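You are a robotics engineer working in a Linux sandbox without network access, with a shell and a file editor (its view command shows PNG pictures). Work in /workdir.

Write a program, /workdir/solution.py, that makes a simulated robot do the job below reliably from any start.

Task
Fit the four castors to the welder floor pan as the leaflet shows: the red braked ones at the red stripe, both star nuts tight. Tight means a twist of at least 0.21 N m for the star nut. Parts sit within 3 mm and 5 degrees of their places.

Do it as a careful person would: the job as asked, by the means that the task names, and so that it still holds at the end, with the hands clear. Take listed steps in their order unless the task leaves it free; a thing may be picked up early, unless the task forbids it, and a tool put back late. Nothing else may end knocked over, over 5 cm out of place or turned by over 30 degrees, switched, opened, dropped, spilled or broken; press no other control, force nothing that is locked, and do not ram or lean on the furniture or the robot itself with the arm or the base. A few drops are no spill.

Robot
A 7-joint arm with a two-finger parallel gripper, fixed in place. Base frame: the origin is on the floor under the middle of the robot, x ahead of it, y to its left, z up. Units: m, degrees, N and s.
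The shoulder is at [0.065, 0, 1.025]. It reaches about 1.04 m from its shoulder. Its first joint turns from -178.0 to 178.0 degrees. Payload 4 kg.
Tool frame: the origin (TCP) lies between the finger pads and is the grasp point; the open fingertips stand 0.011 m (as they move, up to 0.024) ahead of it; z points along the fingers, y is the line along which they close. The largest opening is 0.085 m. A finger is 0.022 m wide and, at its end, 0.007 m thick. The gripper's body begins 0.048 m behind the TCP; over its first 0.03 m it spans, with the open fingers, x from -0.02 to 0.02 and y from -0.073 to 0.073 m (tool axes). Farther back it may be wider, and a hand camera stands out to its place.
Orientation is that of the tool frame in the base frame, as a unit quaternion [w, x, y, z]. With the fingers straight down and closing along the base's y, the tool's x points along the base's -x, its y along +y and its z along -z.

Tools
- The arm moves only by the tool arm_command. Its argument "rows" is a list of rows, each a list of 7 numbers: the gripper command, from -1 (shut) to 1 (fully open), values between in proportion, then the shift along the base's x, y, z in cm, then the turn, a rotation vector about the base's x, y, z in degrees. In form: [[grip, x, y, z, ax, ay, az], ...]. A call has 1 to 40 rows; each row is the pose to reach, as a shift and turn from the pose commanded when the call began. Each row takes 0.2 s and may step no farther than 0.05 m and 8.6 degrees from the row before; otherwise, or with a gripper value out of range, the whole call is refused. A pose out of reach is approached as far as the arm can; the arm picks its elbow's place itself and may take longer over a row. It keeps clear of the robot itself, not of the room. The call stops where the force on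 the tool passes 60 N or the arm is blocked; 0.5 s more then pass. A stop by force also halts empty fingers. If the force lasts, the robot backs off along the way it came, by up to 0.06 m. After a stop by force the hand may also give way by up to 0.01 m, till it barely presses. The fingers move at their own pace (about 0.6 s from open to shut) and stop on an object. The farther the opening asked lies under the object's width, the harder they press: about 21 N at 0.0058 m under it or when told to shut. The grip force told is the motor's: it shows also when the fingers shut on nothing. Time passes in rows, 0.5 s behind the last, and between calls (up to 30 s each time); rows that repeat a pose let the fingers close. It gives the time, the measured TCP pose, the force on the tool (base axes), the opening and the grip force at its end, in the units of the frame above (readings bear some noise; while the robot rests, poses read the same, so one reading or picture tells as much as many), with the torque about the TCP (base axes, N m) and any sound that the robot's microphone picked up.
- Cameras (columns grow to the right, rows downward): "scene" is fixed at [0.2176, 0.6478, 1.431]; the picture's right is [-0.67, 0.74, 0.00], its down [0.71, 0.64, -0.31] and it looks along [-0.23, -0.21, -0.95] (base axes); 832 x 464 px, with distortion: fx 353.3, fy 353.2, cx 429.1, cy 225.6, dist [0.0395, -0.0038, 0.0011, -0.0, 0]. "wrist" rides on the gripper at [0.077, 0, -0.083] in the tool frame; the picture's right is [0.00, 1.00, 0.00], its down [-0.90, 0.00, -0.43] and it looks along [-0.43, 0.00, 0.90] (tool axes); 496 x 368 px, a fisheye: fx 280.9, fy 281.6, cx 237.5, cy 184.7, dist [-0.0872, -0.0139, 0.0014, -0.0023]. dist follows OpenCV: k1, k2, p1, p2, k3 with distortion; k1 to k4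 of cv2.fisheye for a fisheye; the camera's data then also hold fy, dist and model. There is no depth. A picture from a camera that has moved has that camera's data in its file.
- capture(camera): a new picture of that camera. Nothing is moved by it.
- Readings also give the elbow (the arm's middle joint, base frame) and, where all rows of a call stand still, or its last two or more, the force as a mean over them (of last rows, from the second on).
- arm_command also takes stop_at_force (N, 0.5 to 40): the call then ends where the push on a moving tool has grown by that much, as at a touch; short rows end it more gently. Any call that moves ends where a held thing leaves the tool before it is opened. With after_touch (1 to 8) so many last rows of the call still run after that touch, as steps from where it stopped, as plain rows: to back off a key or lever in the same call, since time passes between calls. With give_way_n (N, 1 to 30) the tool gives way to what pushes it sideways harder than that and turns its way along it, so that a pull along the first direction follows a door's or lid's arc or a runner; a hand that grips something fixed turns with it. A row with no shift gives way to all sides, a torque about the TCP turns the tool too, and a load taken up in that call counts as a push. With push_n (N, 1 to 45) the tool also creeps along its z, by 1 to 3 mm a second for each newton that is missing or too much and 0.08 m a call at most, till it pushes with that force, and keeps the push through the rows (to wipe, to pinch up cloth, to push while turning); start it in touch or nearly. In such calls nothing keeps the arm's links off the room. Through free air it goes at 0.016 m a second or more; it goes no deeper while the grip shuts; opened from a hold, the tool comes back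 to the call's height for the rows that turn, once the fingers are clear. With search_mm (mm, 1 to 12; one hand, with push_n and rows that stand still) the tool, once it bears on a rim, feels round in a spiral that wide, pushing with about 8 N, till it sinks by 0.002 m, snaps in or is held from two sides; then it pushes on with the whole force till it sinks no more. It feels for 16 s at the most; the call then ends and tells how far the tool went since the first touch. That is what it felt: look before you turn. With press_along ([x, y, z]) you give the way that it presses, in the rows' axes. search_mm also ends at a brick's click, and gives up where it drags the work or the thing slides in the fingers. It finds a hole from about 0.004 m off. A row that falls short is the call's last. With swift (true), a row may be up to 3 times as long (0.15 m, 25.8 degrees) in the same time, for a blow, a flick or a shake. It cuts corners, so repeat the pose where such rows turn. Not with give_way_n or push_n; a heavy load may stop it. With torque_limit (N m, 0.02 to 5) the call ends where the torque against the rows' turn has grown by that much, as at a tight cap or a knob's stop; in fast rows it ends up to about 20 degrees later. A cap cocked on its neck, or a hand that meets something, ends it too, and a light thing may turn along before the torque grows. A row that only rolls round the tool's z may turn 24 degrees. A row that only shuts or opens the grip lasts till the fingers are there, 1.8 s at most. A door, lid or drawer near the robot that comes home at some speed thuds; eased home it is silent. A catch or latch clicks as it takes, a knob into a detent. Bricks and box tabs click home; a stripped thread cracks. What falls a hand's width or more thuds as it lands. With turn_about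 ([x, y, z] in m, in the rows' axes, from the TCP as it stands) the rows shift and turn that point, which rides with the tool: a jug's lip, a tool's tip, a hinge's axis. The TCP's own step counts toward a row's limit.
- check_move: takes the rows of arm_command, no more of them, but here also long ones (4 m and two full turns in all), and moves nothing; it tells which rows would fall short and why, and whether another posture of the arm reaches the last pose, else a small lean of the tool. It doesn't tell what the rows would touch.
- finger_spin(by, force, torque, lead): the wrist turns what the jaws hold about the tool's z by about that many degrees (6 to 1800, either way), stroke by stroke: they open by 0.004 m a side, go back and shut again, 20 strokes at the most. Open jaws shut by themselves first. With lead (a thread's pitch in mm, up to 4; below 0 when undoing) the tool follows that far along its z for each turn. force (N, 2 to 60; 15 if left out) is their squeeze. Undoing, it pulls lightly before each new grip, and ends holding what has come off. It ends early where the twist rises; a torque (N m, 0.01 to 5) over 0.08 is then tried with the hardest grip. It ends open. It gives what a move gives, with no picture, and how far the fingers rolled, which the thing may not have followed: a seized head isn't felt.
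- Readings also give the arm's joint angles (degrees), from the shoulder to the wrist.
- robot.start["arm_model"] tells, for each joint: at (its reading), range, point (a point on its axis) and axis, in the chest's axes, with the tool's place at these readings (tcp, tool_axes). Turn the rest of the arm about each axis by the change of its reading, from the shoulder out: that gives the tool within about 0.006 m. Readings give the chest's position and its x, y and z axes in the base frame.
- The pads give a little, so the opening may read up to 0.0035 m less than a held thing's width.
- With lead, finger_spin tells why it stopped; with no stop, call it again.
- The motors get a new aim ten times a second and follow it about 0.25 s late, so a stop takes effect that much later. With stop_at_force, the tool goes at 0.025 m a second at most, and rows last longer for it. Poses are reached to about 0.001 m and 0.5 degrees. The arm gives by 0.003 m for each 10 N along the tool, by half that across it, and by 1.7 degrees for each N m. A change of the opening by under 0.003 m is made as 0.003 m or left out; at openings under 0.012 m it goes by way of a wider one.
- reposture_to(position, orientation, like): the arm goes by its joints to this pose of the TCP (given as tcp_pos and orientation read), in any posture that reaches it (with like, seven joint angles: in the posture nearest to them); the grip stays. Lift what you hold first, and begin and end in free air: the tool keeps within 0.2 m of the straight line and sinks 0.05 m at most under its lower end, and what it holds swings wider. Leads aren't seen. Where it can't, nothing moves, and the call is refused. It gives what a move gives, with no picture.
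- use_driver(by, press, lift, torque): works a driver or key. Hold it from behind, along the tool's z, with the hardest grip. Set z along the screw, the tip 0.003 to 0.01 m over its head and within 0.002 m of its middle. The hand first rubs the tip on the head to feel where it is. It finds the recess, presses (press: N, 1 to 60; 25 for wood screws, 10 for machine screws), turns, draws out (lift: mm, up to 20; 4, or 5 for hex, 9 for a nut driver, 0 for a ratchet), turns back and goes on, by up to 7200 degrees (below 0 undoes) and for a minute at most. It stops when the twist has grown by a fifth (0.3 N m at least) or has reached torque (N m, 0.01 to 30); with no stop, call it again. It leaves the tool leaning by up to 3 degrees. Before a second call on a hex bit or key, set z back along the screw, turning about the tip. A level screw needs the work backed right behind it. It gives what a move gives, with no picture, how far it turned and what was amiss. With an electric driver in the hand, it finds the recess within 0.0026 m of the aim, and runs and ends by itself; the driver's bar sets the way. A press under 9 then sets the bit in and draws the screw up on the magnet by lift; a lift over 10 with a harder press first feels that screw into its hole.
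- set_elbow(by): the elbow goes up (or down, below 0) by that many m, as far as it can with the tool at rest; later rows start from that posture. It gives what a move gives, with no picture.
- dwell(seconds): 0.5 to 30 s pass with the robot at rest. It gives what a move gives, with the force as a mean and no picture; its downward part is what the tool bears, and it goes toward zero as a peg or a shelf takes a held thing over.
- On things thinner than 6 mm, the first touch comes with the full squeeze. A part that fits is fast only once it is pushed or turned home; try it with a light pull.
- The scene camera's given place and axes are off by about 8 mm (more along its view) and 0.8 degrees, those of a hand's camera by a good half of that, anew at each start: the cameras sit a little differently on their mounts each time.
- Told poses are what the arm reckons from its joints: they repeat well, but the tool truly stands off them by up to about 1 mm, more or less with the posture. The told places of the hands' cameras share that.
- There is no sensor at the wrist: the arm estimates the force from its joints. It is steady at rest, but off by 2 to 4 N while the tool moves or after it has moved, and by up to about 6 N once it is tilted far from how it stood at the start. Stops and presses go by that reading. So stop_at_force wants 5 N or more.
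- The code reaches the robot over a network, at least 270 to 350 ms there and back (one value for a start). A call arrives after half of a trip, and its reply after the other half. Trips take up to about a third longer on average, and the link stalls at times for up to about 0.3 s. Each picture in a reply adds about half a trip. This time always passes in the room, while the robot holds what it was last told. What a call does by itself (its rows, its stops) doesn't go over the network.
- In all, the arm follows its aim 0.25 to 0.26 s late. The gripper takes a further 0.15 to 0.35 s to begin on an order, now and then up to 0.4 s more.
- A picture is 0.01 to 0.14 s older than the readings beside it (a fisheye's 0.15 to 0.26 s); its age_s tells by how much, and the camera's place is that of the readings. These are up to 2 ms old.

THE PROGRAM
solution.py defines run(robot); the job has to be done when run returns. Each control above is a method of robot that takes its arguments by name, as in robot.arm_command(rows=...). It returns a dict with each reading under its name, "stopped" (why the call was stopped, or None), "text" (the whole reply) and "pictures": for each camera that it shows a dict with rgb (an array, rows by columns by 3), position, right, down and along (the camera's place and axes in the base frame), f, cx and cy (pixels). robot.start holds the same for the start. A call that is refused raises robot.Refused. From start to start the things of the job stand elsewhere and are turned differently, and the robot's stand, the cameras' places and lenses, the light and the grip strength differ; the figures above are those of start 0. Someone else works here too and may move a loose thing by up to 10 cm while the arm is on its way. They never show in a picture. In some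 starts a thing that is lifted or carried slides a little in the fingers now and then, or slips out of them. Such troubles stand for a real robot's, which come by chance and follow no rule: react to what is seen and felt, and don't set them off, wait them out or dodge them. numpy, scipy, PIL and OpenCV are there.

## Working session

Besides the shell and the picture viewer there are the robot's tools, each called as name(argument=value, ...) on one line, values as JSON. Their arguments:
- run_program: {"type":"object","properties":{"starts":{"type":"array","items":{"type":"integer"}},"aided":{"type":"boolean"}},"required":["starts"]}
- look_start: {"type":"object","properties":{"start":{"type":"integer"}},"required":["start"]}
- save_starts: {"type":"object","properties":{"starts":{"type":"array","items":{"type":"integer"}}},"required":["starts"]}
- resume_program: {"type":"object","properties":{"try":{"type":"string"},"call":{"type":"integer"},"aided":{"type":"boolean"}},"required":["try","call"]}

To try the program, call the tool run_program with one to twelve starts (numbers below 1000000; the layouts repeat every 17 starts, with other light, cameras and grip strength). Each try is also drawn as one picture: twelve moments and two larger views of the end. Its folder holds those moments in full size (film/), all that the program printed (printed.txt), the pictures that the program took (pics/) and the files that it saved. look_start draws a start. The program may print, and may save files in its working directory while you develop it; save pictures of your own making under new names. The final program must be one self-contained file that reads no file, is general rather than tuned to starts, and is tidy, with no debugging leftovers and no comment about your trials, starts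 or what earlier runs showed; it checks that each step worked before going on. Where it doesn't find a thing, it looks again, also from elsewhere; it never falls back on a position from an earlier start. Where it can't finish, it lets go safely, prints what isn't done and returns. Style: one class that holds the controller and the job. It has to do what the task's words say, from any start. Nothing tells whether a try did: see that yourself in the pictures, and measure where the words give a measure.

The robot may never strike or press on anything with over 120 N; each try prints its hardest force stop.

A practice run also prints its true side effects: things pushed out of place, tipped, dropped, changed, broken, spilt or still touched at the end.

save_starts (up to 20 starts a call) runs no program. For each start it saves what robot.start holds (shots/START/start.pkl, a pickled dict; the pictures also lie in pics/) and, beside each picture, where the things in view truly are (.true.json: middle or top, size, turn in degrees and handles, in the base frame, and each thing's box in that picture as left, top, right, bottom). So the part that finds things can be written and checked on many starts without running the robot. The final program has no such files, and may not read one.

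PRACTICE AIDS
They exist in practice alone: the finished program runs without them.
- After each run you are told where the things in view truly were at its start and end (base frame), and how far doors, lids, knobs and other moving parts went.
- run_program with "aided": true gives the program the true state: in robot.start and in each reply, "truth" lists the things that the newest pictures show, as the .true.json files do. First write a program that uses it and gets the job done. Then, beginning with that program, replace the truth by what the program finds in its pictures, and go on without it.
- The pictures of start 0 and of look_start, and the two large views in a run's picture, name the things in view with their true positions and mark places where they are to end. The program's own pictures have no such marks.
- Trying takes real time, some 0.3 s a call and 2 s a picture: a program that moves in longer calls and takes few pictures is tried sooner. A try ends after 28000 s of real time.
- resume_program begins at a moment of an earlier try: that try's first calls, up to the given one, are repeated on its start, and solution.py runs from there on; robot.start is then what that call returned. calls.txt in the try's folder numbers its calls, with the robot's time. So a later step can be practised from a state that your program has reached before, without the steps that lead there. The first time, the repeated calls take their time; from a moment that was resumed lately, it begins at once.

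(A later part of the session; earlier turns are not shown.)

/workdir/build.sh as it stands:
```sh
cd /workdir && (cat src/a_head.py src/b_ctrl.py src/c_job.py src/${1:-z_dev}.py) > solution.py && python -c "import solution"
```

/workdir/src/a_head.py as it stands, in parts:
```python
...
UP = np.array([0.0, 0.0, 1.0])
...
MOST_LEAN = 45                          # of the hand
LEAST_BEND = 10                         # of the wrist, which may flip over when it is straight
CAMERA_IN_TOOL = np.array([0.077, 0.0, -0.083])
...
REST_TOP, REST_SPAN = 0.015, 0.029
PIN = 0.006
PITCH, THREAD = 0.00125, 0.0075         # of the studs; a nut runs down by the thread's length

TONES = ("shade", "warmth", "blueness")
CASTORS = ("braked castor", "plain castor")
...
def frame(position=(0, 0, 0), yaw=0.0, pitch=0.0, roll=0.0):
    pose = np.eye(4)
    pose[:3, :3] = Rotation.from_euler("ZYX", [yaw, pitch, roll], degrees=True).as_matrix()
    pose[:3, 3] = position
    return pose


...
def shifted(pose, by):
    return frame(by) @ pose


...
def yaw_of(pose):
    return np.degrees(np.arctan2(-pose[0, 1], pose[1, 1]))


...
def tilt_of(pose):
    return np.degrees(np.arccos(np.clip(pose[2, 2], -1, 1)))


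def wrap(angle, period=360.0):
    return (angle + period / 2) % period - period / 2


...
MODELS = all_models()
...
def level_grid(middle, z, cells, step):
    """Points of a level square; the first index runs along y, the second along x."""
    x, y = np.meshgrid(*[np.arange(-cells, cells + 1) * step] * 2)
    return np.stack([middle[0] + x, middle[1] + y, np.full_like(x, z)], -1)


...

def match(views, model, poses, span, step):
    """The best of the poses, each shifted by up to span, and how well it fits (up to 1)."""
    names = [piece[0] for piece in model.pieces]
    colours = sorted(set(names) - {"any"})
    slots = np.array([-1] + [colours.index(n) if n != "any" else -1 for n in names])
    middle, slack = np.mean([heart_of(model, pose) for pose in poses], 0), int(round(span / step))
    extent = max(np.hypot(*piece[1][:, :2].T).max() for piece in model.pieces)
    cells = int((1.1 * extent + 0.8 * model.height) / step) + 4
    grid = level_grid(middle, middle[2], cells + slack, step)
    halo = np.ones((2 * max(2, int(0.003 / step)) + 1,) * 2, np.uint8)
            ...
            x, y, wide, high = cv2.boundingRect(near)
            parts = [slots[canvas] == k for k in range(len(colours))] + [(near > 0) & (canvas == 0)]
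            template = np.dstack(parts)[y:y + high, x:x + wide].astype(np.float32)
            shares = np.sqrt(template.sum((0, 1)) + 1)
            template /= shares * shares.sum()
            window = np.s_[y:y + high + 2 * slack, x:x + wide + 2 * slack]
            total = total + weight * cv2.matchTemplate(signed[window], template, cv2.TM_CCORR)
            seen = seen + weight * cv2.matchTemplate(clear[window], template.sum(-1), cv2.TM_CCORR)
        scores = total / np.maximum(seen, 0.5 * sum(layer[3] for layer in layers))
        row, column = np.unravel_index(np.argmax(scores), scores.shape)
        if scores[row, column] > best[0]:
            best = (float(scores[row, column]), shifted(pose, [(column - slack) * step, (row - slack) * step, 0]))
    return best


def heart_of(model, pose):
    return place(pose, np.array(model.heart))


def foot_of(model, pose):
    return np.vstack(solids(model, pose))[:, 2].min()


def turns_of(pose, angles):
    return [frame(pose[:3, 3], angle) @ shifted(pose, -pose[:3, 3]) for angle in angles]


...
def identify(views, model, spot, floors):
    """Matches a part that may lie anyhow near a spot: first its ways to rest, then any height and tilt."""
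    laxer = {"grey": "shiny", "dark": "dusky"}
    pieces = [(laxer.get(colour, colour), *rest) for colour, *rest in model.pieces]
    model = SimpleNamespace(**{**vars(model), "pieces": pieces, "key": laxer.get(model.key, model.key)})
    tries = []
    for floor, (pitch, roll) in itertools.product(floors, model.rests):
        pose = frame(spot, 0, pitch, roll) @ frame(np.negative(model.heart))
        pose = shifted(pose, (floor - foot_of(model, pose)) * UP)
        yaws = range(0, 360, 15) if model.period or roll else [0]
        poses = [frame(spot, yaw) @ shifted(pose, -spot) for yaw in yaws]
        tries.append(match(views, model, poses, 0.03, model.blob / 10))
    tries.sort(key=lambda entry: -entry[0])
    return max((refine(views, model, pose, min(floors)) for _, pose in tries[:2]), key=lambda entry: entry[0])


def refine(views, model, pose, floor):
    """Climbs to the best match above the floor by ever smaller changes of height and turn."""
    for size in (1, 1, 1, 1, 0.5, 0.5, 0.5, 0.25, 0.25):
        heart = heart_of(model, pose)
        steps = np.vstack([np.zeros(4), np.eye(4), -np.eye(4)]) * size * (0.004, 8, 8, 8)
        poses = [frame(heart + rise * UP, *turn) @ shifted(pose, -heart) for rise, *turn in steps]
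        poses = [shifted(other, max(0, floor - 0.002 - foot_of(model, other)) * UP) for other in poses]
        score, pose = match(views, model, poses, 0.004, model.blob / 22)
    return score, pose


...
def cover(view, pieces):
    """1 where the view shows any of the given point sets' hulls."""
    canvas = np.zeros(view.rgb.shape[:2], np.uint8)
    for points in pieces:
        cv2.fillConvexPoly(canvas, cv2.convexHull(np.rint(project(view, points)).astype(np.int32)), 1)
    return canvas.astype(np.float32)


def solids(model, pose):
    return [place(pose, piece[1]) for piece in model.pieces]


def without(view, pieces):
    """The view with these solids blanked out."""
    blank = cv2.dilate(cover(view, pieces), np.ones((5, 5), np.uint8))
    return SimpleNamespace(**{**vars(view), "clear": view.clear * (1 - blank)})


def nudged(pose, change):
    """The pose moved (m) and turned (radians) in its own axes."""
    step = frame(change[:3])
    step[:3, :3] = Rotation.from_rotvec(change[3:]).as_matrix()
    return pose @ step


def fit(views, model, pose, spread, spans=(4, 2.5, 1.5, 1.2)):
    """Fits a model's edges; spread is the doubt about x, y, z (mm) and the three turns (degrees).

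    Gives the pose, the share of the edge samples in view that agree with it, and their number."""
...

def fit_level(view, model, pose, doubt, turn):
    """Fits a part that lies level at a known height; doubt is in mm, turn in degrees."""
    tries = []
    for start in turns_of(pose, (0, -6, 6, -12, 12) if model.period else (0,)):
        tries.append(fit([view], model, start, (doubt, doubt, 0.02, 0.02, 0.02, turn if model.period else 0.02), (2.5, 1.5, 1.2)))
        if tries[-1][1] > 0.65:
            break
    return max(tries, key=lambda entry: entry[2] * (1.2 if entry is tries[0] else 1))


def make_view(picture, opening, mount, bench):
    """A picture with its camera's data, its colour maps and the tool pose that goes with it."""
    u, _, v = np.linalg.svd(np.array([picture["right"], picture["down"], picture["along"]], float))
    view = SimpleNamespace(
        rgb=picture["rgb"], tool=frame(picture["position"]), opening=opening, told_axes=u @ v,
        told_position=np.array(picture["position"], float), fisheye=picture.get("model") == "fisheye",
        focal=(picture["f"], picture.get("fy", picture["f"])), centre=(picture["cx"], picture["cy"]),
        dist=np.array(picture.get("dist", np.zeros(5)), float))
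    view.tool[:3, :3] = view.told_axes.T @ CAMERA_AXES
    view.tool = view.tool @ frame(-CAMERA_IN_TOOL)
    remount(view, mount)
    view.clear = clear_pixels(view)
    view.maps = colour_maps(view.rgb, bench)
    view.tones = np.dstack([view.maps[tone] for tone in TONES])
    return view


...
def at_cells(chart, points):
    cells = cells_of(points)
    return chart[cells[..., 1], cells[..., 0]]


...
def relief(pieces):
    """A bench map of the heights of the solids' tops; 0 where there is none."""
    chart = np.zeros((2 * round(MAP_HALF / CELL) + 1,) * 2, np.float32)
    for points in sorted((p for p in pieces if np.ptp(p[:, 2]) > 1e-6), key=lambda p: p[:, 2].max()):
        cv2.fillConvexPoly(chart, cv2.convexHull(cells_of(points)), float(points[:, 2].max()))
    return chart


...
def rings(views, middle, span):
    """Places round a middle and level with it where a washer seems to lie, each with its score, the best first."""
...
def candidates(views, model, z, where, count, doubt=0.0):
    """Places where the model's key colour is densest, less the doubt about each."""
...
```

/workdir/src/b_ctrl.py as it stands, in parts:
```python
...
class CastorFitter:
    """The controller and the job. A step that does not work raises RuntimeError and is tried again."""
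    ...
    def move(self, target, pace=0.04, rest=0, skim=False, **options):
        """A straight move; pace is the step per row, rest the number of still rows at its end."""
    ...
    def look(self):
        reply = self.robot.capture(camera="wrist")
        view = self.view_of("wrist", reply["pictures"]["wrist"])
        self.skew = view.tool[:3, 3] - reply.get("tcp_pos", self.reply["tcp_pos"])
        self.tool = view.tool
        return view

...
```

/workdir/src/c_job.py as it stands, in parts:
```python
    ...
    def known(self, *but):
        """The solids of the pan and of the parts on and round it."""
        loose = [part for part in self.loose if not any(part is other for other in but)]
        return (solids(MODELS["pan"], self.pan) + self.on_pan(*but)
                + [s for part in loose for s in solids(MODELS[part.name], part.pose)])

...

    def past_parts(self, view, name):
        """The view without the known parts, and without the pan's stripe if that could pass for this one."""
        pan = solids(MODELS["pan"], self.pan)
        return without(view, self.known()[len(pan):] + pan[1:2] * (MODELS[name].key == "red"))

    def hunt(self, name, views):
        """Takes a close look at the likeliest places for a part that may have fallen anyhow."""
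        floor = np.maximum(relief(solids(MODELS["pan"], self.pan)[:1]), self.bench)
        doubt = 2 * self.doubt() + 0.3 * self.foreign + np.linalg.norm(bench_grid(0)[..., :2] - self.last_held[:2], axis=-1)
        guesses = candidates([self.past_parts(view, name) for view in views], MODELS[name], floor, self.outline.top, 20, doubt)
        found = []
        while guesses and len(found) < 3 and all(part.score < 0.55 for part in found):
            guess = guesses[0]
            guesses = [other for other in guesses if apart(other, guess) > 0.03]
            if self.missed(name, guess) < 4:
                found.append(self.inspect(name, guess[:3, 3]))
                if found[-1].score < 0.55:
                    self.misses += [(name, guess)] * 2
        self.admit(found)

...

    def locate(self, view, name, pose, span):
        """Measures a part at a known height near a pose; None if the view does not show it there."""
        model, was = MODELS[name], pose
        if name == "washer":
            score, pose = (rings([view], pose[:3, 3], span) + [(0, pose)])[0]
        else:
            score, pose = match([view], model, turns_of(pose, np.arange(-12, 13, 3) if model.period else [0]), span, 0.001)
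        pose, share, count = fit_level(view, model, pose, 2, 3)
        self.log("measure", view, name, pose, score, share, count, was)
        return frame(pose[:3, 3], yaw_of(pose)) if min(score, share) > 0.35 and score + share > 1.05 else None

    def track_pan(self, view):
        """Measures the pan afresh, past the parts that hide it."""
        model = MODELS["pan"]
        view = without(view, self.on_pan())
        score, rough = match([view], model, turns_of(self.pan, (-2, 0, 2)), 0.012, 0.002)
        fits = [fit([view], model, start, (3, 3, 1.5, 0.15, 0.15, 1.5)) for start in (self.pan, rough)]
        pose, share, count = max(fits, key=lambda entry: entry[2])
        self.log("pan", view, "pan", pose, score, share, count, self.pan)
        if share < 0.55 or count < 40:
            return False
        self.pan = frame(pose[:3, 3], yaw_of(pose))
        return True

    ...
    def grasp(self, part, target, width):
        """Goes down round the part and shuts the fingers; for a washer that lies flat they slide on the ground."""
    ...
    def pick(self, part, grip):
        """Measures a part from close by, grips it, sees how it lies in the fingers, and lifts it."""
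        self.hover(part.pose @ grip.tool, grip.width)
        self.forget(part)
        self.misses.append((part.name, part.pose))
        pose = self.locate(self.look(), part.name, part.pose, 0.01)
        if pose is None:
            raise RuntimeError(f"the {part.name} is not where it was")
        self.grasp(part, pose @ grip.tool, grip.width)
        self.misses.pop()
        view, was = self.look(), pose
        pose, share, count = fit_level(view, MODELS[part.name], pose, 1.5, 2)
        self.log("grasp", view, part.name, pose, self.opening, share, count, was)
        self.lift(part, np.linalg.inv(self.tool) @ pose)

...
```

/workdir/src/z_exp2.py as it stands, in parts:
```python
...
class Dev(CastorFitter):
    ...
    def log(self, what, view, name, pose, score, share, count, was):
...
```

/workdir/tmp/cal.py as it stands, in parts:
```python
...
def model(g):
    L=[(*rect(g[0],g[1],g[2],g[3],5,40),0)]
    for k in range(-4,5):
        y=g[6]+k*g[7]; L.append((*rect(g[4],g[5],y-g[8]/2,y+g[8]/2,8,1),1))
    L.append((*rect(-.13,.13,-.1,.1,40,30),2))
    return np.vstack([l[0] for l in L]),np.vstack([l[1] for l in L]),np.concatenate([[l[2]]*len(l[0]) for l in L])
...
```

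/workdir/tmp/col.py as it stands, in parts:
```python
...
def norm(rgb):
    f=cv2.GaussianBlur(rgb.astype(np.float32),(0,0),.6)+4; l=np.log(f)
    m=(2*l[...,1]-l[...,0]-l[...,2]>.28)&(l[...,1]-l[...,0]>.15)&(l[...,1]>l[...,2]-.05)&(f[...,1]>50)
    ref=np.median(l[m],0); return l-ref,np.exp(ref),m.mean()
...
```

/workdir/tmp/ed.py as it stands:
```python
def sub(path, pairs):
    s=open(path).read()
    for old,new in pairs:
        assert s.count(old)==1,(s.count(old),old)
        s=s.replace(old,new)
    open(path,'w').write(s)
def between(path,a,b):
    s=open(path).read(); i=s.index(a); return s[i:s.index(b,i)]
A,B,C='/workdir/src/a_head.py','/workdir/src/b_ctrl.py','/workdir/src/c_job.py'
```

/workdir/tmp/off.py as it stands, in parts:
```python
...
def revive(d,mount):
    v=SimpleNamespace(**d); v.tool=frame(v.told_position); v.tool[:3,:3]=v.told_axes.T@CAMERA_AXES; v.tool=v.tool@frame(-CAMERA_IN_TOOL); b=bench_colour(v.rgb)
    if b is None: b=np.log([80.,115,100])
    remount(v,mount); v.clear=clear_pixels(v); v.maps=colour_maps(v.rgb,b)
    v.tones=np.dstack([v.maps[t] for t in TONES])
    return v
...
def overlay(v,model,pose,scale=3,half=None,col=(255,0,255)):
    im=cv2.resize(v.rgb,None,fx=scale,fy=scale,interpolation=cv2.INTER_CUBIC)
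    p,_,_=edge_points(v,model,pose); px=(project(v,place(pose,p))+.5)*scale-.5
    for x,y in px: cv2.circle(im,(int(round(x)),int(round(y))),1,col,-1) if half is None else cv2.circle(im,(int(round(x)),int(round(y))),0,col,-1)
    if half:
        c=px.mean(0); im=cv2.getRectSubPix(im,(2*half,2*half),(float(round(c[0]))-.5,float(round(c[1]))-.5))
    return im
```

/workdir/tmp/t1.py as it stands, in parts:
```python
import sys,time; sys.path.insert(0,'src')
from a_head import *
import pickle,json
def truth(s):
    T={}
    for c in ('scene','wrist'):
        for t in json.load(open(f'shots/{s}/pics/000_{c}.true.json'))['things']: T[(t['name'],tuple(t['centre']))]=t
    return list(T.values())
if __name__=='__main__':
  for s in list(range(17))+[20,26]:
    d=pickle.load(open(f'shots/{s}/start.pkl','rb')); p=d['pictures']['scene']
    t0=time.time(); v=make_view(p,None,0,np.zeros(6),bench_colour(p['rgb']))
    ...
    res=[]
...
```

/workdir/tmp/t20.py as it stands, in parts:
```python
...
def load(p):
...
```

View /workdir/tmp/m.png

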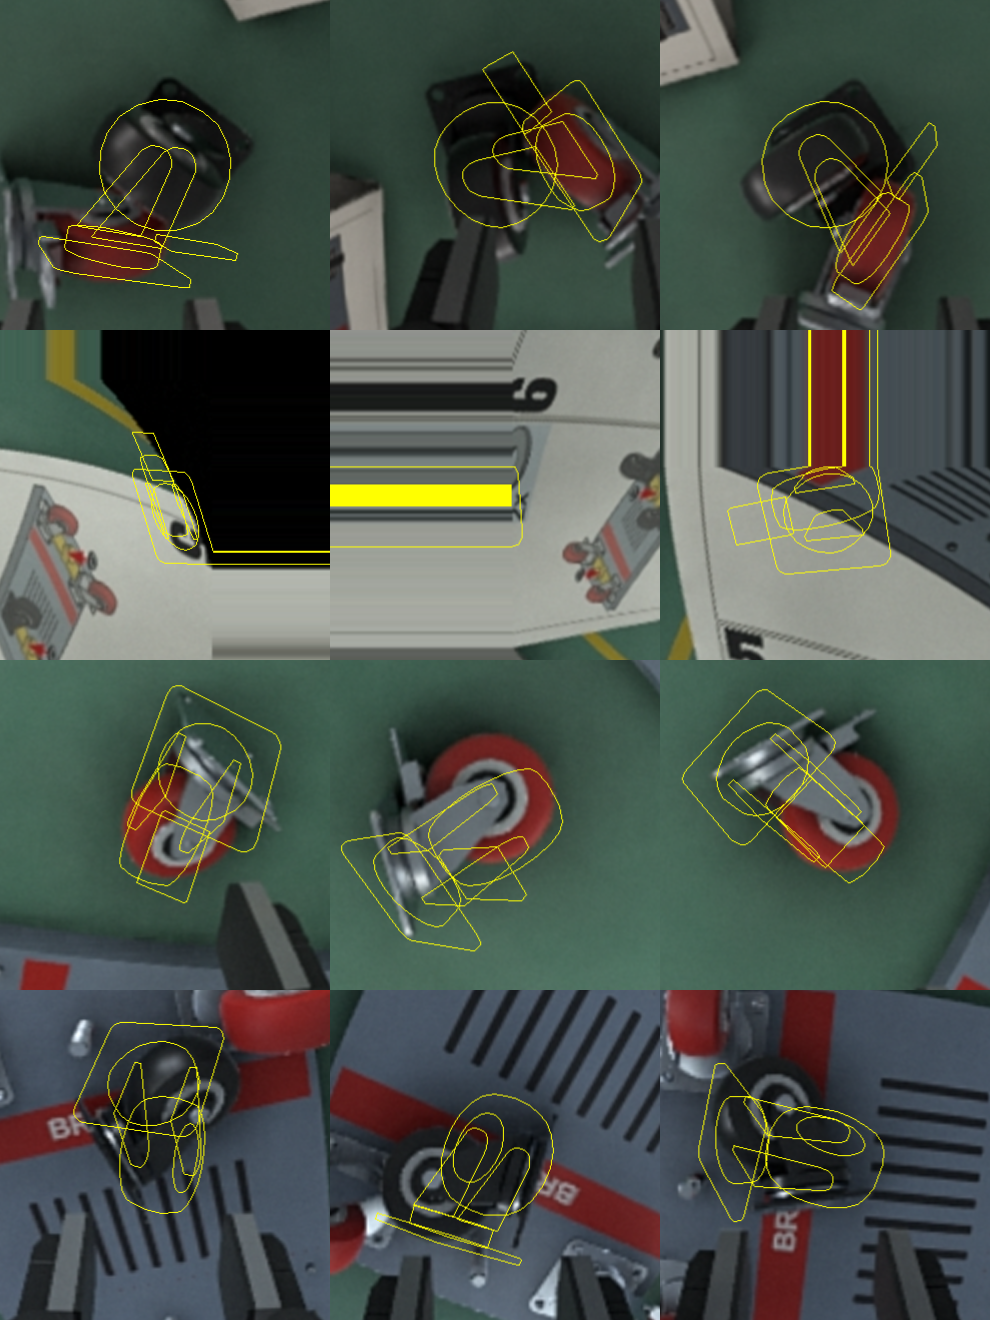

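```bash
cd /workdir/tmp && cat > e5.py <<'EOF'
from ed import *
sub(A,[('''def match(views, model, poses, span, step):
    """The best of the poses, each shifted by up to span, and how well it fits (up to 1)."""''','''def match(views, model, poses, span, step, shown=0.5):
    """The best of the poses, each shifted by up to span, and how well it fits (up to 1).

    The score sinks where less than the given share of the model is shown."""'''),
("np.maximum(seen, 0.5 * sum(","np.maximum(seen, shown * sum("),
("match(views, model, poses, 0.03, model.blob / 10))","match(views, model, poses, 0.045, model.blob / 10, 0.9))"),
("match(views, model, poses, 0.004, model.blob / 22)","match(views, model, poses, 0.004, model.blob / 22, 0.9)"),
("for _, pose in tries[:2])","for _, pose in tries[:3])")])
EOF
python e5.py && cd .. && sh build.sh z_exp2 && cd tmp && cat > t45.py <<'EOF'
from off import *
import glob, solution as S
done=[]
files=sorted(glob.glob('/workdir/runs/02[4-7]_start*/insp*.pkl'))
cases=[]
for p in files:
    d=pickle.load(open(p,'rb')); model=MODELS[d['name']]; heart=heart_of(model,d['pose'])
    if tilt_of(d['pose'])==0 and abs(foot_of(model,d['pose'])-d['bench'])<1e-6: continue
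    if any(r==p.split('/')[3] and np.linalg.norm(h-heart)<0.012 for r,h in done): continue
    done.append((p.split('/')[3],heart)); cases.append(p)
for p in cases[int(sys.argv[1])::2]:
    d=pickle.load(open(p,'rb')); name=d['name']; model=MODELS[name]; heart=heart_of(model,d['pose'])
    f=S.CastorFitter.__new__(S.CastorFitter); f.pan,f.fitted,f.loose,f.bench=d['pan'],d['fitted'],d['loose'],d['bench']
    vs=[f.past_parts(revive(w,d['mount']),name) for w in d['views']]
    spot=np.r_[heart[:2],f.bench]
    under = np.maximum(at_cells(relief(f.known()), level_grid(spot, 0, 1, 0.02)), f.bench)
    t0=time.time(); sc,pose=S.identify(vs,model,heart,np.unique(under.round(3))[:2])
    T=d['truth']; T=(T['things'] if isinstance(T,dict) else T) or []
    c=[x['centre'] for x in T if x['name']==name+' wheel'*(name in CASTORS)] or [[9,9,9]]
    e=lambda h: min(999,round(1000*min(np.linalg.norm(h-x) for x in c)))
    print(p.split('/')[3][1:],p[-7:-4],name[:5],f'{sc:.2f}','err',e(heart),'->',e(heart_of(model,pose)),'tilt',round(tilt_of(d['pose'])),'->',round(tilt_of(pose)),f'{time.time()-t0:.0f}s',flush=True)
EOF
(OMP_NUM_THREADS=1 python t45.py 0 > o0.txt 2>&1 & OMP_NUM_THREADS=1 python t45.py 1 > o1.txt 2>&1; wait); sort o0.txt o1.txt | sed 's/_start/:/' | paste - - | cut -c1-150
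```

```text
Still running in the background as job /tmp/bash_jobs.1000/4e92886e4bb8 (pid 7480).
```

```bash
cd /workdir/tmp; cat /tmp/bash_jobs.1000/4e92886e4bb8/rc 2>/dev/null; sort o0.txt o1.txt | sed 's/_start/:/' | paste - - | cut -c1-150
```

```text
0
24:46 009 brake 0.87 err 3 -> 4 tilt 51 -> 93 24s	24:46 010 brake 0.86 err 2 -> 0 tilt 0 -> 0 19s
24:46 043 plain 0.58 err 2 -> 13 tilt 10 -> 4 16s	24:52 004 brake 0.93 err 5 -> 3 tilt 61 -> 114 17s
25:47 004 brake 0.89 err 1 -> 1 tilt 108 -> 108 22s	25:48 007 brake 0.91 err 3 -> 1 tilt 61 -> 26 21s
25:48 033 plain 0.67 err 2 -> 2 tilt 2 -> 2 16s	25:48 034 plain 0.80 err 1 -> 2 tilt 0 -> 0 15s
25:48 105 star  0.57 err 2 -> 3 tilt 90 -> 96 7s	25:49 004 brake 0.91 err 4 -> 3 tilt 63 -> 8 22s
25:49 011 brake 0.78 err 2 -> 43 tilt 69 -> 141 28s	25:49 040 plain 0.24 err 199 -> 248 tilt 23 -> 113 20s
25:49 041 plain 0.23 err 999 -> 999 tilt 16 -> 0 17s	25:49 042 plain 0.55 err 45 -> 6 tilt 0 -> 117 15s
25:49 048 plain 0.58 err 4 -> 2 tilt 98 -> 102 16s	25:50 009 brake 0.88 err 3 -> 2 tilt 126 -> 130 28s
25:54 007 brake 0.82 err 2 -> 3 tilt 129 -> 122 22s	25:57 009 brake 0.77 err 3 -> 3 tilt 116 -> 120 22s
26:43 011 brake 0.91 err 1 -> 1 tilt 21 -> 21 19s	26:46 009 brake 0.90 err 1 -> 3 tilt 69 -> 94 25s
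26:47 006 brake 0.74 err 4 -> 22 tilt 82 -> 134 25s	26:48 009 brake 0.67 err 2 -> 25 tilt 3 -> 129 22s
26:50 009 brake 0.91 err 2 -> 3 tilt 89 -> 2 20s	26:52 006 brake 0.93 err 2 -> 2 tilt 0 -> 107 21s
26:54 009 brake 0.81 err 1 -> 1 tilt 112 -> 110 23s	26:54 036 plain 0.53 err 3 -> 1 tilt 104 -> 104 14s
26:54 037 plain 0.24 err 231 -> 279 tilt 123 -> 46 15s	26:54 038 plain 0.27 err 284 -> 259 tilt 136 -> 12 15s
26:54 039 plain 0.62 err 4 -> 4 tilt 102 -> 102 14s	26:57 006 brake 0.74 err 2 -> 1 tilt 98 -> 98 27s
26:57 007 brake 0.80 err 2 -> 2 tilt 111 -> 111 21s	26:57 017 brake 0.79 err 3 -> 30 tilt 66 -> 133 25s
27:43 004 brake 0.90 err 4 -> 4 tilt 122 -> 122 19s	27:46 009 brake 0.77 err 2 -> 2 tilt 108 -> 108 19s
27:46 038 plain 0.45 err 29 -> 2 tilt 120 -> 105 14s	27:46 039 plain 0.30 err 999 -> 999 tilt 133 -> 10 18s
27:46 040 plain 0.36 err 999 -> 999 tilt 132 -> 73 16s	27:46 041 plain -0.00 err 999 -> 999 tilt 103 -> 102 16s
27:46 047 plain 0.49 err 2 -> 3 tilt 104 -> 104 18s	27:46 049 plain 0.30 err 402 -> 470 tilt 130 -> 63 18s
27:46 052 plain 0.39 err 334 -> 351 tilt 64 -> 8 16s	27:46 054 plain 0.62 err 4 -> 4 tilt 98 -> 98 16s
27:47 004 brake 0.84 err 2 -> 2 tilt 113 -> 110 21s	27:47 005 brake 0.81 err 1 -> 1 tilt 115 -> 112 24s
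27:47 007 brake 0.80 err 0 -> 0 tilt 112 -> 112 25s	27:47 038 plain 0.69 err 2 -> 2 tilt 71 -> 71 17s
27:48 004 brake 0.85 err 2 -> 2 tilt 112 -> 112 23s	27:48 009 brake 0.77 err 1 -> 2 tilt 71 -> 108 25s
27:50 006 brake 0.83 err 3 -> 2 tilt 115 -> 113 25s	27:50 008 brake 0.80 err 3 -> 6 tilt 113 -> 120 26s
27:50 010 brake 0.74 err 5 -> 4 tilt 98 -> 99 26s	27:50 011 brake 0.84 err 13 -> 2 tilt 138 -> 105 25s
27:50 014 brake 0.83 err 2 -> 2 tilt 111 -> 111 26s	27:50 021 brake 0.85 err 2 -> 2 tilt 0 -> 0 24s
27:50 024 brake 0.85 err 1 -> 1 tilt 0 -> 0 25s	27:50 030 brake 0.50 err 999 -> 999 tilt 145 -> 149 26s
27:50 031 brake 0.69 err 348 -> 354 tilt 153 -> 143 27s	27:50 032 brake 0.75 err 309 -> 297 tilt 135 -> 149 27s
27:50 034 brake 0.47 err 999 -> 999 tilt 142 -> 144 24s	27:50 035 brake 0.95 err 369 -> 290 tilt 132 -> 144 28s
27:52 006 brake 0.93 err 2 -> 3 tilt 4 -> 92 24s	27:57 004 brake 0.75 err 36 -> 3 tilt 108 -> 112 30s
27:57 010 brake 0.73 err 42 -> 4 tilt 97 -> 116 30s	27:57 020 brake 0.77 err 38 -> 3 tilt 120 -> 114 28s
27:57 024 brake 0.80 err 2 -> 2 tilt 112 -> 112 22s	27:57 025 brake 0.87 err 1 -> 2 tilt 0 -> 0 22s
```

```bash
cd /workdir/tmp && cat > e6.py <<'EOF'
from ed import *
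sub(A,[('''def match(views, model, poses, span, step, shown=0.5):
    """The best of the poses, each shifted by up to span, and how well it fits (up to 1).

    The score sinks where less than the given share of the model is shown."""''','''def match(views, model, poses, span, step):
    """The best of the poses, each shifted by up to span, and how well it fits (up to 1)."""'''),
("np.maximum(seen, shown * sum(","np.maximum(seen, 0.5 * sum("),
("match(views, model, poses, 0.045, model.blob / 10, 0.9))","match(views, model, poses, 0.042, model.blob / 10))"),
("match(views, model, poses, 0.004, model.blob / 22, 0.9)","match(views, model, poses, 0.004, model.blob / 22)"),
("for _, pose in tries[:3])","for _, pose in tries[:2])"),
("* UP) for other in poses]","* UP) for other in poses\n                 if tilt_of(other) < MOST_TILT]"),
("LEAST_BEND = 10 ","LEAST_BEND = 10 "),
("PIN = 0.006\n","PIN = 0.006\nMOST_TILT = 120                         # of a fallen part\n"),
(between(A,"def without(view","def nudged"),'''def without(view, pieces):
    """The view with these solids blanked out."""
    return SimpleNamespace(**{**vars(view), "clear": view.clear * outside(view, pieces)})


def bleached(view, pieces):
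    """The view with no colour where these solids are."""
    free = outside(view, pieces)
    return SimpleNamespace(**{**vars(view), "maps": {colour: free * share for colour, share in view.maps.items()}})


def outside(view, pieces):
    return 1 - cv2.dilate(cover(view, pieces), np.ones((5, 5), np.uint8))


''')])
sub(C,[('''        """The view without the known parts, and without the pan's stripe if that could pass for this one."""''',
'''        """The view with the known parts ruled out, and without the pan's stripe if that could pass for this one."""'''),
('''return without(view, self.known()[len(pan):] + pan[1:2] * (MODELS[name].key == "red"))''','''return without(bleached(view, self.known()[len(pan):]), pan[1:2] * (MODELS[name].key == "red"))''')])
EOF
python e6.py && cd .. && sh build.sh z_exp2 && cd tmp && cp o0.txt p0.txt && cp o1.txt p1.txt && (OMP_NUM_THREADS=1 timeout 560 python t45.py 0 > o0.txt 2>&1 & OMP_NUM_THREADS=1 timeout 560 python t45.py 1 > o1.txt 2>&1; wait); sort o0.txt o1.txt | sed 's/_start/:/; s/ [0-9]*s$//; s/ -> />/g; s/err //' | paste - - - | cut -c1-170
```

```text
24:46 009 brake 0.75 3>1 tilt 51>69	24:46 010 brake 0.86 2>0 tilt 0>0	24:46 043 plain 0.54 2>14 tilt 10>4
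24:52 004 brake 0.90 5>3 tilt 61>0	25:47 004 brake 0.89 1>1 tilt 108>108	25:48 007 brake 0.91 3>4 tilt 61>102
25:48 033 plain 0.67 2>2 tilt 2>2	25:48 034 plain 0.80 1>2 tilt 0>0	25:48 105 star  0.57 2>3 tilt 90>96
25:49 004 brake 0.92 4>4 tilt 63>75	25:49 011 brake 0.94 2>2 tilt 69>69	25:49 040 plain 0.33 199>250 tilt 23>10
25:49 041 plain 0.27 999>999 tilt 16>116	25:49 042 plain 0.55 45>6 tilt 0>117	25:49 048 plain 0.58 4>2 tilt 98>102
25:50 009 brake 0.81 3>2 tilt 126>120	25:54 007 brake 0.90 2>64 tilt 129>120	25:57 009 brake 0.77 3>3 tilt 116>120
26:43 011 brake 0.91 1>1 tilt 21>21	26:46 009 brake 0.88 1>1 tilt 69>69	26:47 006 brake 0.93 4>4 tilt 82>82
26:48 009 brake 0.92 2>2 tilt 3>3	26:50 009 brake 0.91 2>3 tilt 89>2	26:52 006 brake 0.91 2>2 tilt 0>0
26:54 009 brake 0.81 1>1 tilt 112>112	26:54 036 plain 0.53 3>1 tilt 104>104	26:54 037 plain 0.34 231>259 tilt 123>107
26:54 038 plain 0.48 284>260 tilt 136>12	26:54 039 plain 0.62 4>4 tilt 102>102	26:57 006 brake 0.65 2>2 tilt 98>113
26:57 007 brake 0.80 2>2 tilt 111>111	26:57 017 brake 0.92 3>3 tilt 66>67	27:43 004 brake 0.90 4>4 tilt 122>119
27:46 009 brake 0.77 2>2 tilt 108>108	27:46 038 plain 0.43 29>29 tilt 120>116	27:46 039 plain 0.46 999>999 tilt 133>11
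27:46 040 plain 0.44 999>999 tilt 132>11	27:46 041 plain -0.01 999>999 tilt 103>101	27:46 047 plain 0.45 2>25 tilt 104>4
27:46 049 plain 0.45 402>420 tilt 130>16	27:46 052 plain 0.50 334>352 tilt 64>0	27:46 054 plain 0.62 4>4 tilt 98>98
27:47 004 brake 0.87 2>2 tilt 113>113	27:47 005 brake 0.81 1>1 tilt 115>112	27:47 007 brake 0.80 0>0 tilt 112>112
27:47 038 plain 0.67 2>2 tilt 71>71	27:48 004 brake 0.85 2>2 tilt 112>112	27:48 009 brake 0.93 1>1 tilt 71>71
27:50 006 brake 0.83 3>2 tilt 115>113	27:50 008 brake 0.95 3>3 tilt 113>115	27:50 010 brake 0.93 5>5 tilt 98>98
27:50 011 brake 0.84 13>2 tilt 138>105	27:50 014 brake 0.83 2>2 tilt 111>111	27:50 021 brake 0.85 2>2 tilt 0>0
27:50 024 brake 0.85 1>1 tilt 0>0	27:50 030 brake 0.37 999>999 tilt 145>76	27:50 031 brake 0.59 348>354 tilt 153>120
27:50 032 brake 0.52 309>288 tilt 135>120	27:50 034 brake 0.35 999>999 tilt 142>120	27:50 035 brake 0.99 369>374 tilt 132>114
27:52 006 brake 0.92 2>2 tilt 4>4	27:57 004 brake 0.72 36>3 tilt 108>116	27:57 010 brake 0.65 42>3 tilt 97>116
27:57 020 brake 0.73 38>2 tilt 120>112	27:57 024 brake 0.73 2>4 tilt 112>113	
```

```bash
cd /workdir/tmp && cat > e7.py <<'EOF'
from ed import *
sub(A,[('''def match(views, model, poses, span, step):
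    """The best of the poses, each shifted by up to span, and how well it fits (up to 1)."""''','''def match(views, model, poses, span, step, shown=0.5):
    """The best of the poses, each shifted by up to span, and how well it fits (up to 1).

    The score sinks where the views show less than the given share of the model."""'''),
("np.maximum(seen, 0.5 * sum(","np.maximum(seen, shown * sum("),
("match(views, model, poses, 0.042, model.blob / 10))","match(views, model, poses, 0.042, model.blob / 10, 0.75))"),
("match(views, model, poses, 0.004, model.blob / 22)","match(views, model, poses, 0.004, model.blob / 22, 0.75)"),
("for _, pose in tries[:2])","for _, pose in tries[:3])")])
EOF
python e7.py && cd .. && sh build.sh z_exp2 && cd tmp && sed -i 's/^for p in cases\[int/cases=[p for p in cases if any(k in p for k in "024_start46\/insp043 025_start54\/insp007 027_start46\/insp038 027_start46\/insp047 025_start49\/insp011 026_start47\/insp006 026_start48\/insp009 026_start57\/insp017 026_start57\/insp006 027_start50\/insp035 027_start50\/insp031 027_start57\/insp004 027_start57\/insp010 025_start49\/insp042 027_start46\/insp052 027_start50\/insp010".split())]\nfor p in cases[int/' t45.py && (OMP_NUM_THREADS=1 timeout 560 python t45.py 0 > o0.txt 2>&1 & OMP_NUM_THREADS=1 timeout 560 python t45.py 1 > o1.txt 2>&1; wait); sort o0.txt o1.txt | sed 's/_start/:/; s/ [0-9]*s$//; s/ -> />/g; s/err //' | paste - - - | cut -c1-170
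```

```text
24:46 043 plain 0.54 2>14 tilt 10>4	25:49 011 brake 0.82 2>2 tilt 69>3	25:49 042 plain 0.55 45>6 tilt 0>117
25:54 007 brake 0.82 2>2 tilt 129>119	26:47 006 brake 0.86 4>10 tilt 82>111	26:48 009 brake 0.78 2>16 tilt 3>120
26:57 006 brake 0.65 2>2 tilt 98>113	26:57 017 brake 0.89 3>3 tilt 66>6	27:46 038 plain 0.43 29>29 tilt 120>116
27:46 047 plain 0.45 2>25 tilt 104>4	27:46 052 plain 0.46 334>351 tilt 64>8	27:50 010 brake 0.89 5>4 tilt 98>99
27:50 031 brake 0.59 348>354 tilt 153>120	27:50 035 brake 0.85 369>356 tilt 132>120	27:57 004 brake 0.72 36>3 tilt 108>116
27:57 010 brake 0.65 42>3 tilt 97>116		
```

```bash
cd /workdir/tmp && cat > e8.py <<'EOF'
from ed import *
sub(A,[("model.blob / 10, 0.75))","model.blob / 10, 0.7))"),("model.blob / 22, 0.75)","model.blob / 22, 0.7)"),
(between(A,"def bleached","def outside"),'''def bleached(view, pieces, level):
    """The view with every colour's share set to a level where these solids are."""
    free = outside(view, pieces)
    maps = {colour: level + free * (share - level) for colour, share in view.maps.items()}
    return SimpleNamespace(**{**vars(view), "maps": maps})


''')])
sub(C,[("def past_parts(self, view, name):","def past_parts(self, view, name, level=0.5):"),
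("The view with the known parts ruled out, and","The view with the known parts bleached, and"),
("bleached(view, self.known()[len(pan):])","bleached(view, self.known()[len(pan):], level)"),
("candidates([self.past_parts(view, name) for view in views], MODELS[name], floor, self.outline.top, 20, doubt)","candidates(views, MODELS[name], floor, self.outline.top, 20, doubt)"),
("        guesses = candidates(views, MODELS[name], floor,","        views = [self.past_parts(view, name, 0) for view in views]\n        guesses = candidates(views, MODELS[name], floor,")])
EOF
python e8.py && cd .. && sh build.sh z_exp2 && cd tmp && (OMP_NUM_THREADS=1 timeout 560 python t45.py 0 > o0.txt 2>&1 & OMP_NUM_THREADS=1 timeout 560 python t45.py 1 > o1.txt 2>&1; wait); sort o0.txt o1.txt | sed 's/_start/:/; s/ [0-9]*s$//; s/ -> />/g; s/err //' | paste - - - | cut -c1-170
```

```text
24:46 043 plain 0.53 2>14 tilt 10>4	25:49 011 brake 0.91 2>2 tilt 69>9	25:49 042 plain 0.55 45>6 tilt 0>117
25:54 007 brake 0.82 2>2 tilt 129>119	26:47 006 brake 0.89 4>1 tilt 82>75	26:48 009 brake 0.84 2>16 tilt 3>120
26:57 006 brake 0.69 2>2 tilt 98>98	26:57 017 brake 0.92 3>3 tilt 66>6	27:46 038 plain 0.42 29>34 tilt 120>6
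27:46 047 plain 0.41 2>43 tilt 104>7	27:46 052 plain 0.50 334>351 tilt 64>8	27:50 010 brake 0.93 5>5 tilt 98>97
27:50 031 brake 0.59 348>354 tilt 153>120	27:50 035 brake 0.92 369>356 tilt 132>120	27:57 004 brake 0.73 36>2 tilt 108>116
27:57 010 brake 0.68 42>4 tilt 97>116		
```

```bash
cd /workdir && grep -h "measure" runs/027_start50/log.txt | cut -c1-110 | head; grep -h "measure plain\|grasp plain" runs/027_start46/log.txt | cut -c1-110 | head -8; grep -h "measure \(brak\|plain\)" runs/02[4-7]*/log.txt | awk '{print $8}' | sort -n | tr '\n' ' ' | cut -c1-400; cat > tmp/t46.py <<'EOF'
from off import *
import glob,re
ims=[]
for line in open('/workdir/runs/027_start50/log.txt'):
    if ' measure ' in line:
        k=int(line.split()[0]); d=pickle.load(open(f'/workdir/runs/027_start50/v{k:03d}.pkl','rb')); v=revive(d['view'],d['mount']); model=MODELS[d['name']]
        score,rough=match([v],model,turns_of(d['was'],np.arange(-12,13,3)),0.01,0.001)
        plate=SimpleNamespace(**{**vars(model),'screens':slice(0)}); bare=without(v,solids(model,rough)[1:])
        fits=[fit([bare],plate,s,(3,3,.02,.02,.02,3),(3,2,1.2)) for s in turns_of(rough,range(-42,43,7))]
        p,sh,n=max(fits,key=lambda e:e[2])
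        t=min((x for x in d['truth'] if x['name']==d['name']),key=lambda x:np.linalg.norm(x['centre']-p[:3,3]))
        fk=min((x for x in d['truth'] if x['name']==d['name']+' fork'),key=lambda x:np.linalg.norm(x['centre']-p[:3,3]))
        print(k,round(score,2),round(sh,2),n,sorted(e[2] for e in fits)[-6:],'rough yaw',round(yaw_of(rough)),'plate',round(yaw_of(p)),'true',t['yaw'],fk['now'],((p[:2,3]-t['centre'][:2])*1000).round(1),((rough[:2,3]-t['centre'][:2])*1000).round(1))
        ims.append(overlay(v,model,p,2,150))
cv2.imwrite('m.png',np.hstack(ims[:4])[...,::-1])
EOF
cd tmp; python t46.py
```

```text
  1 t69 measure braked sc 0.810 sh 0.70 n 115 d [ 1.   0.2 -0. ] -1.9 err [-1.   1.2  1.5]
  stop: 210 stopped in row 6: the held thing left the tool; the commanded pose is now the measured one
SETBACK 210 the arm did not get through (stopped in row 6: the held thing left the tool; the commanded pose is
  16 t759 measure braked sc 0.611 sh 0.16 n 24 d [-0.1  0.  -0. ] -1.5 err [-0.1  1.   1.5]
  19 t831 measure braked sc 0.604 sh 0.14 n 21 d [-0.3 -0.9  0. ] 3.3 err [-0.3  0.1  1.5]
  stop: 934 stopped in row 5: the held thing left the tool; the commanded pose is now the measured one
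SETBACK 934 the arm did not get through (stopped in row 5: the held thing left the tool; the commanded pose is
  25 t1085 measure braked sc 0.653 sh 0.16 n 26 d [ 0.1  0.2 -0. ] -1.7 err [-0.9  1.2  1.5]
  28 t1153 measure braked sc 0.642 sh 0.15 n 25 d [ 0.9  0.1 -0. ] -1.6 err [-1.1  1.1  1.5]
  stop: 1628 stopped in row 6: the held thing left the tool; the commanded pose is now the measured one
  35 t510 measure plain  sc 0.782 sh 0.60 n 98 d [ 1.5  1.3 -0. ] -3.6 err [-1.5  1.3  2.5]
  36 t522 grasp plain  sc 0.030 sh 0.48 n 53 d [ 0.3  0.7 -0. ] 0.0 err [-0.2  2.   1.5]
  42 t785 measure plain  sc 0.618 sh 0.69 n 107 d [ 1.2 -1.7 -0. ] 0.7 err [1.2 1.3 2.5]
  43 t797 grasp plain  sc 0.030 sh 0.65 n 54 d [-0.3  0.4 -0. ] -0.4 err [2.  0.7 1.5]
  56 t1288 measure plain  sc 0.494 sh 0.57 n 83 d [0.7 0.2 0. ] 11.6 err [0.7 0.2 2.5]
  57 t1300 grasp plain  sc 0.033 sh 0.56 n 45 d [-1.1  1.2  0. ] 5.6 err [ 0.6 -0.6  1.5]
  64 t1336 measure plain  sc 0.763 sh 0.66 n 111 d [-0.1  1.7 -0. ] 3.2 err [-1.1  1.7  2.5]
  65 t1347 grasp plain  sc 0.031 sh 0.55 n 61 d [ 0.6  0.2 -0. ] 5.8 err [-0.5  1.9  1.5]
0.09 0.14 0.15 0.16 0.16 0.19 0.25 0.47 0.50 0.51 0.52 0.53 0.54 0.54 0.55 0.56 0.57 0.57 0.60 0.60 0.60 0.60 0.60 0.60 0.60 0.60 0.60 0.61 0.61 0.61 0.62 0.62 0.63 0.63 0.63 0.63 0.64 0.64 0.64 0.65 0.66 0.66 0.66 0.67 0.67 0.67 0.68 0.68 0.68 0.68 0.69 0.69 0.69 0.69 0.70 0.70 0.70 0.70 0.70 0.70 0.70 0.71 0.71 0.71 0.71 0.71 0.71 0.71 0.72 0.72 0.72 0.72 0.72 0.73 0.73 0.73 0.73 0.74 0.74 0.74 
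1 0.81 0.0 0 [0, 0, 0, 0, 0, 0] rough yaw -116 plate -158 true -118.0 0.0 [-1.  1.] [-1.  1.]
16 0.61 0.78 28 [4, 7, 8, 15, 20, 28] rough yaw 36 plate 65 true 65.0 -29.1 [-0.3  0.9] [0. 1.]
19 0.6 0.75 24 [3, 6, 7, 11, 14, 24] rough yaw 39 plate 66 true 65.0 -29.1 [-0.4  0.9] [0. 0.]
25 0.65 0.76 41 [3, 8, 10, 14, 26, 41] rough yaw -108 plate -80 true -80.0 -29.0 [-0.8  1.1] [-1.  1.]
28 0.64 0.76 42 [6, 7, 10, 20, 27, 42] rough yaw -108 plate -80 true -80.0 -29.0 [-0.6  1.5] [-1.  1.]
```

View /workdir/tmp/m.png

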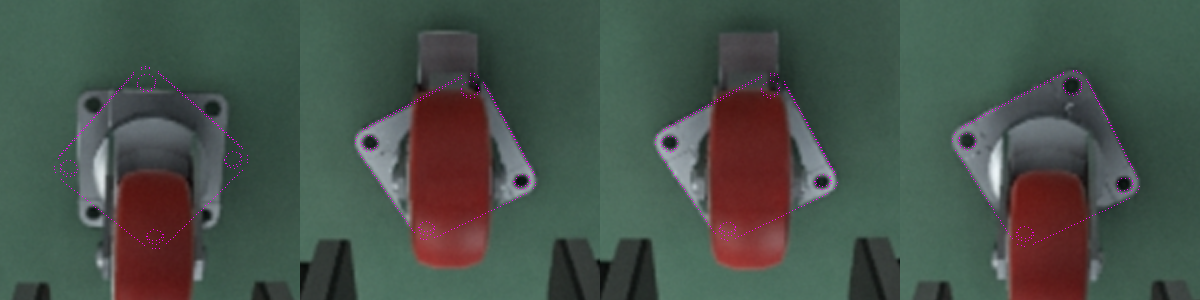

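```bash
cd /workdir/tmp && sed -i 's/fits=\[fit(\[bare\],plate,s,(3,3,.02,.02,.02,3),(3,2,1.2)) for s in turns_of(rough,range(-42,43,7))\]/fits=[fit([v],model,s,(2,2,.02,.02,.02,3),(2.5,1.5,1.2)) for s in turns_of(rough,range(-42,43,6))]/' t46.py && python t46.py
```

```text
1 0.81 0.7 115 [31, 36, 47, 48, 110, 115] rough yaw -116 plate -118 true -118.0 0.0 [-1.   1.2] [-1.  1.]
16 0.61 0.59 53 [21, 22, 24, 25, 53, 53] rough yaw 36 plate 64 true 65.0 -29.1 [-0.3  1.1] [0. 1.]
19 0.6 0.56 50 [21, 22, 24, 25, 50, 50] rough yaw 39 plate 65 true 65.0 -29.1 [-0.4  1.2] [0. 0.]
25 0.65 0.81 120 [29, 32, 39, 41, 115, 120] rough yaw -108 plate -80 true -80.0 -29.0 [-0.8  1.5] [-1.  1.]
28 0.64 0.76 115 [26, 41, 45, 50, 110, 115] rough yaw -108 plate -80 true -80.0 -29.0 [-0.6  1.7] [-1.  1.]
```

```bash
cd /workdir/tmp && cat > e9.py <<'EOF'
from ed import *
sub(A,[(between(A,"def fit_level","def make_view"),'''def fit_level(view, model, pose, doubt, turn):
    """Fits a part that lies level at a known height, trying ever more turned starts; doubt is in mm, turn in degrees."""
    spread, tries = (doubt, doubt, 0.02, 0.02, 0.02, turn if model.period else 0.02), []
    for start in turns_of(pose, sorted(range(-42, 43, 6), key=abs) if model.period else [0]):
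        tries.append(fit([view], model, start, spread, (2.5, 1.5, 1.2)))
        if max(share for _, share, _ in tries) > (0.65 if len(tries) < 5 else 0.45):
            break
    return max(tries, key=lambda entry: entry[2] * (1.2 if entry is tries[0] else 1))


''')])
sub(C,[(between(C,"    def locate(self","    def track_pan"),'''    def locate(self, view, name, near):
        """Measures a part at a known height near a pose. Gives its pose and how far a castor's fork is swivelled."""
        model = MODELS[name]
        if name == "washer":
            score, rough = (rings([view], near[:3, 3], 0.01) + [(0, near)])[0]
        else:
            score, rough = match([view], model, turns_of(near, np.arange(-12, 13, 3) if model.period else [0]), 0.01, 0.001)
        pose, share, count = fit_level(view, model, rough, 2, 3)
        self.log("measure", view, name, pose, score, share, count, near)
        if min(score, share) < 0.35 or score + share < 1.05:
            raise RuntimeError(f"the {name} is not where it was")
        return frame(pose[:3, 3], yaw_of(pose)), wrap(yaw_of(rough) - yaw_of(pose)) * (name in CASTORS)

'''),
('''        pose = self.locate(self.look(), part.name, part.pose, 0.01)
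        if pose is None:
            raise RuntimeError(f"the {part.name} is not where it was")
        self.grasp(part, pose @ grip.tool, grip.width)
''','''        pose, swivel = self.locate(self.look(), part.name, part.pose)
        if abs(swivel) < 10:
            self.grasp(part, pose @ grip.tool, grip.width)
        else:                                   # pressed down, the plate stays while the fork is turned in line with it
            print("SWIVEL", round(swivel))
            self.grasp(part, pose @ frame(yaw=swivel) @ grip.tool, grip.width)
            self.move(shifted(self.tool, -0.0015 * UP))
            self.move(shifted(pose @ grip.tool, -0.0015 * UP), rest=1)
''')])
EOF
python e9.py && cd .. && sh build.sh && grep -n "SETBACK" runs/027_start50/log.txt | sed -n 4p; awk '$2>=700 && $2<=765' runs/027_start50/calls.txt | cut -c1-80 | tail -12; head -3 runs/027_start50/calls.txt | cut -c1-100
```

```text
26:SETBACK 507 the fingers missed the braked castor
314 744.9 s arm_command
315 747.2 s arm_command
316 747.5 s capture
317 749.8 s arm_command
318 751.6 s arm_command
319 751.9 s capture
320 755.9 s arm_command
321 757.9 s arm_command
322 759.3 s arm_command
323 759.5 s capture
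324 761.9 s arm_command
325 764.1 s arm_command
1 0.3 s capture
2 5.8 s arm_command
3 7.1 s set_elbow
```

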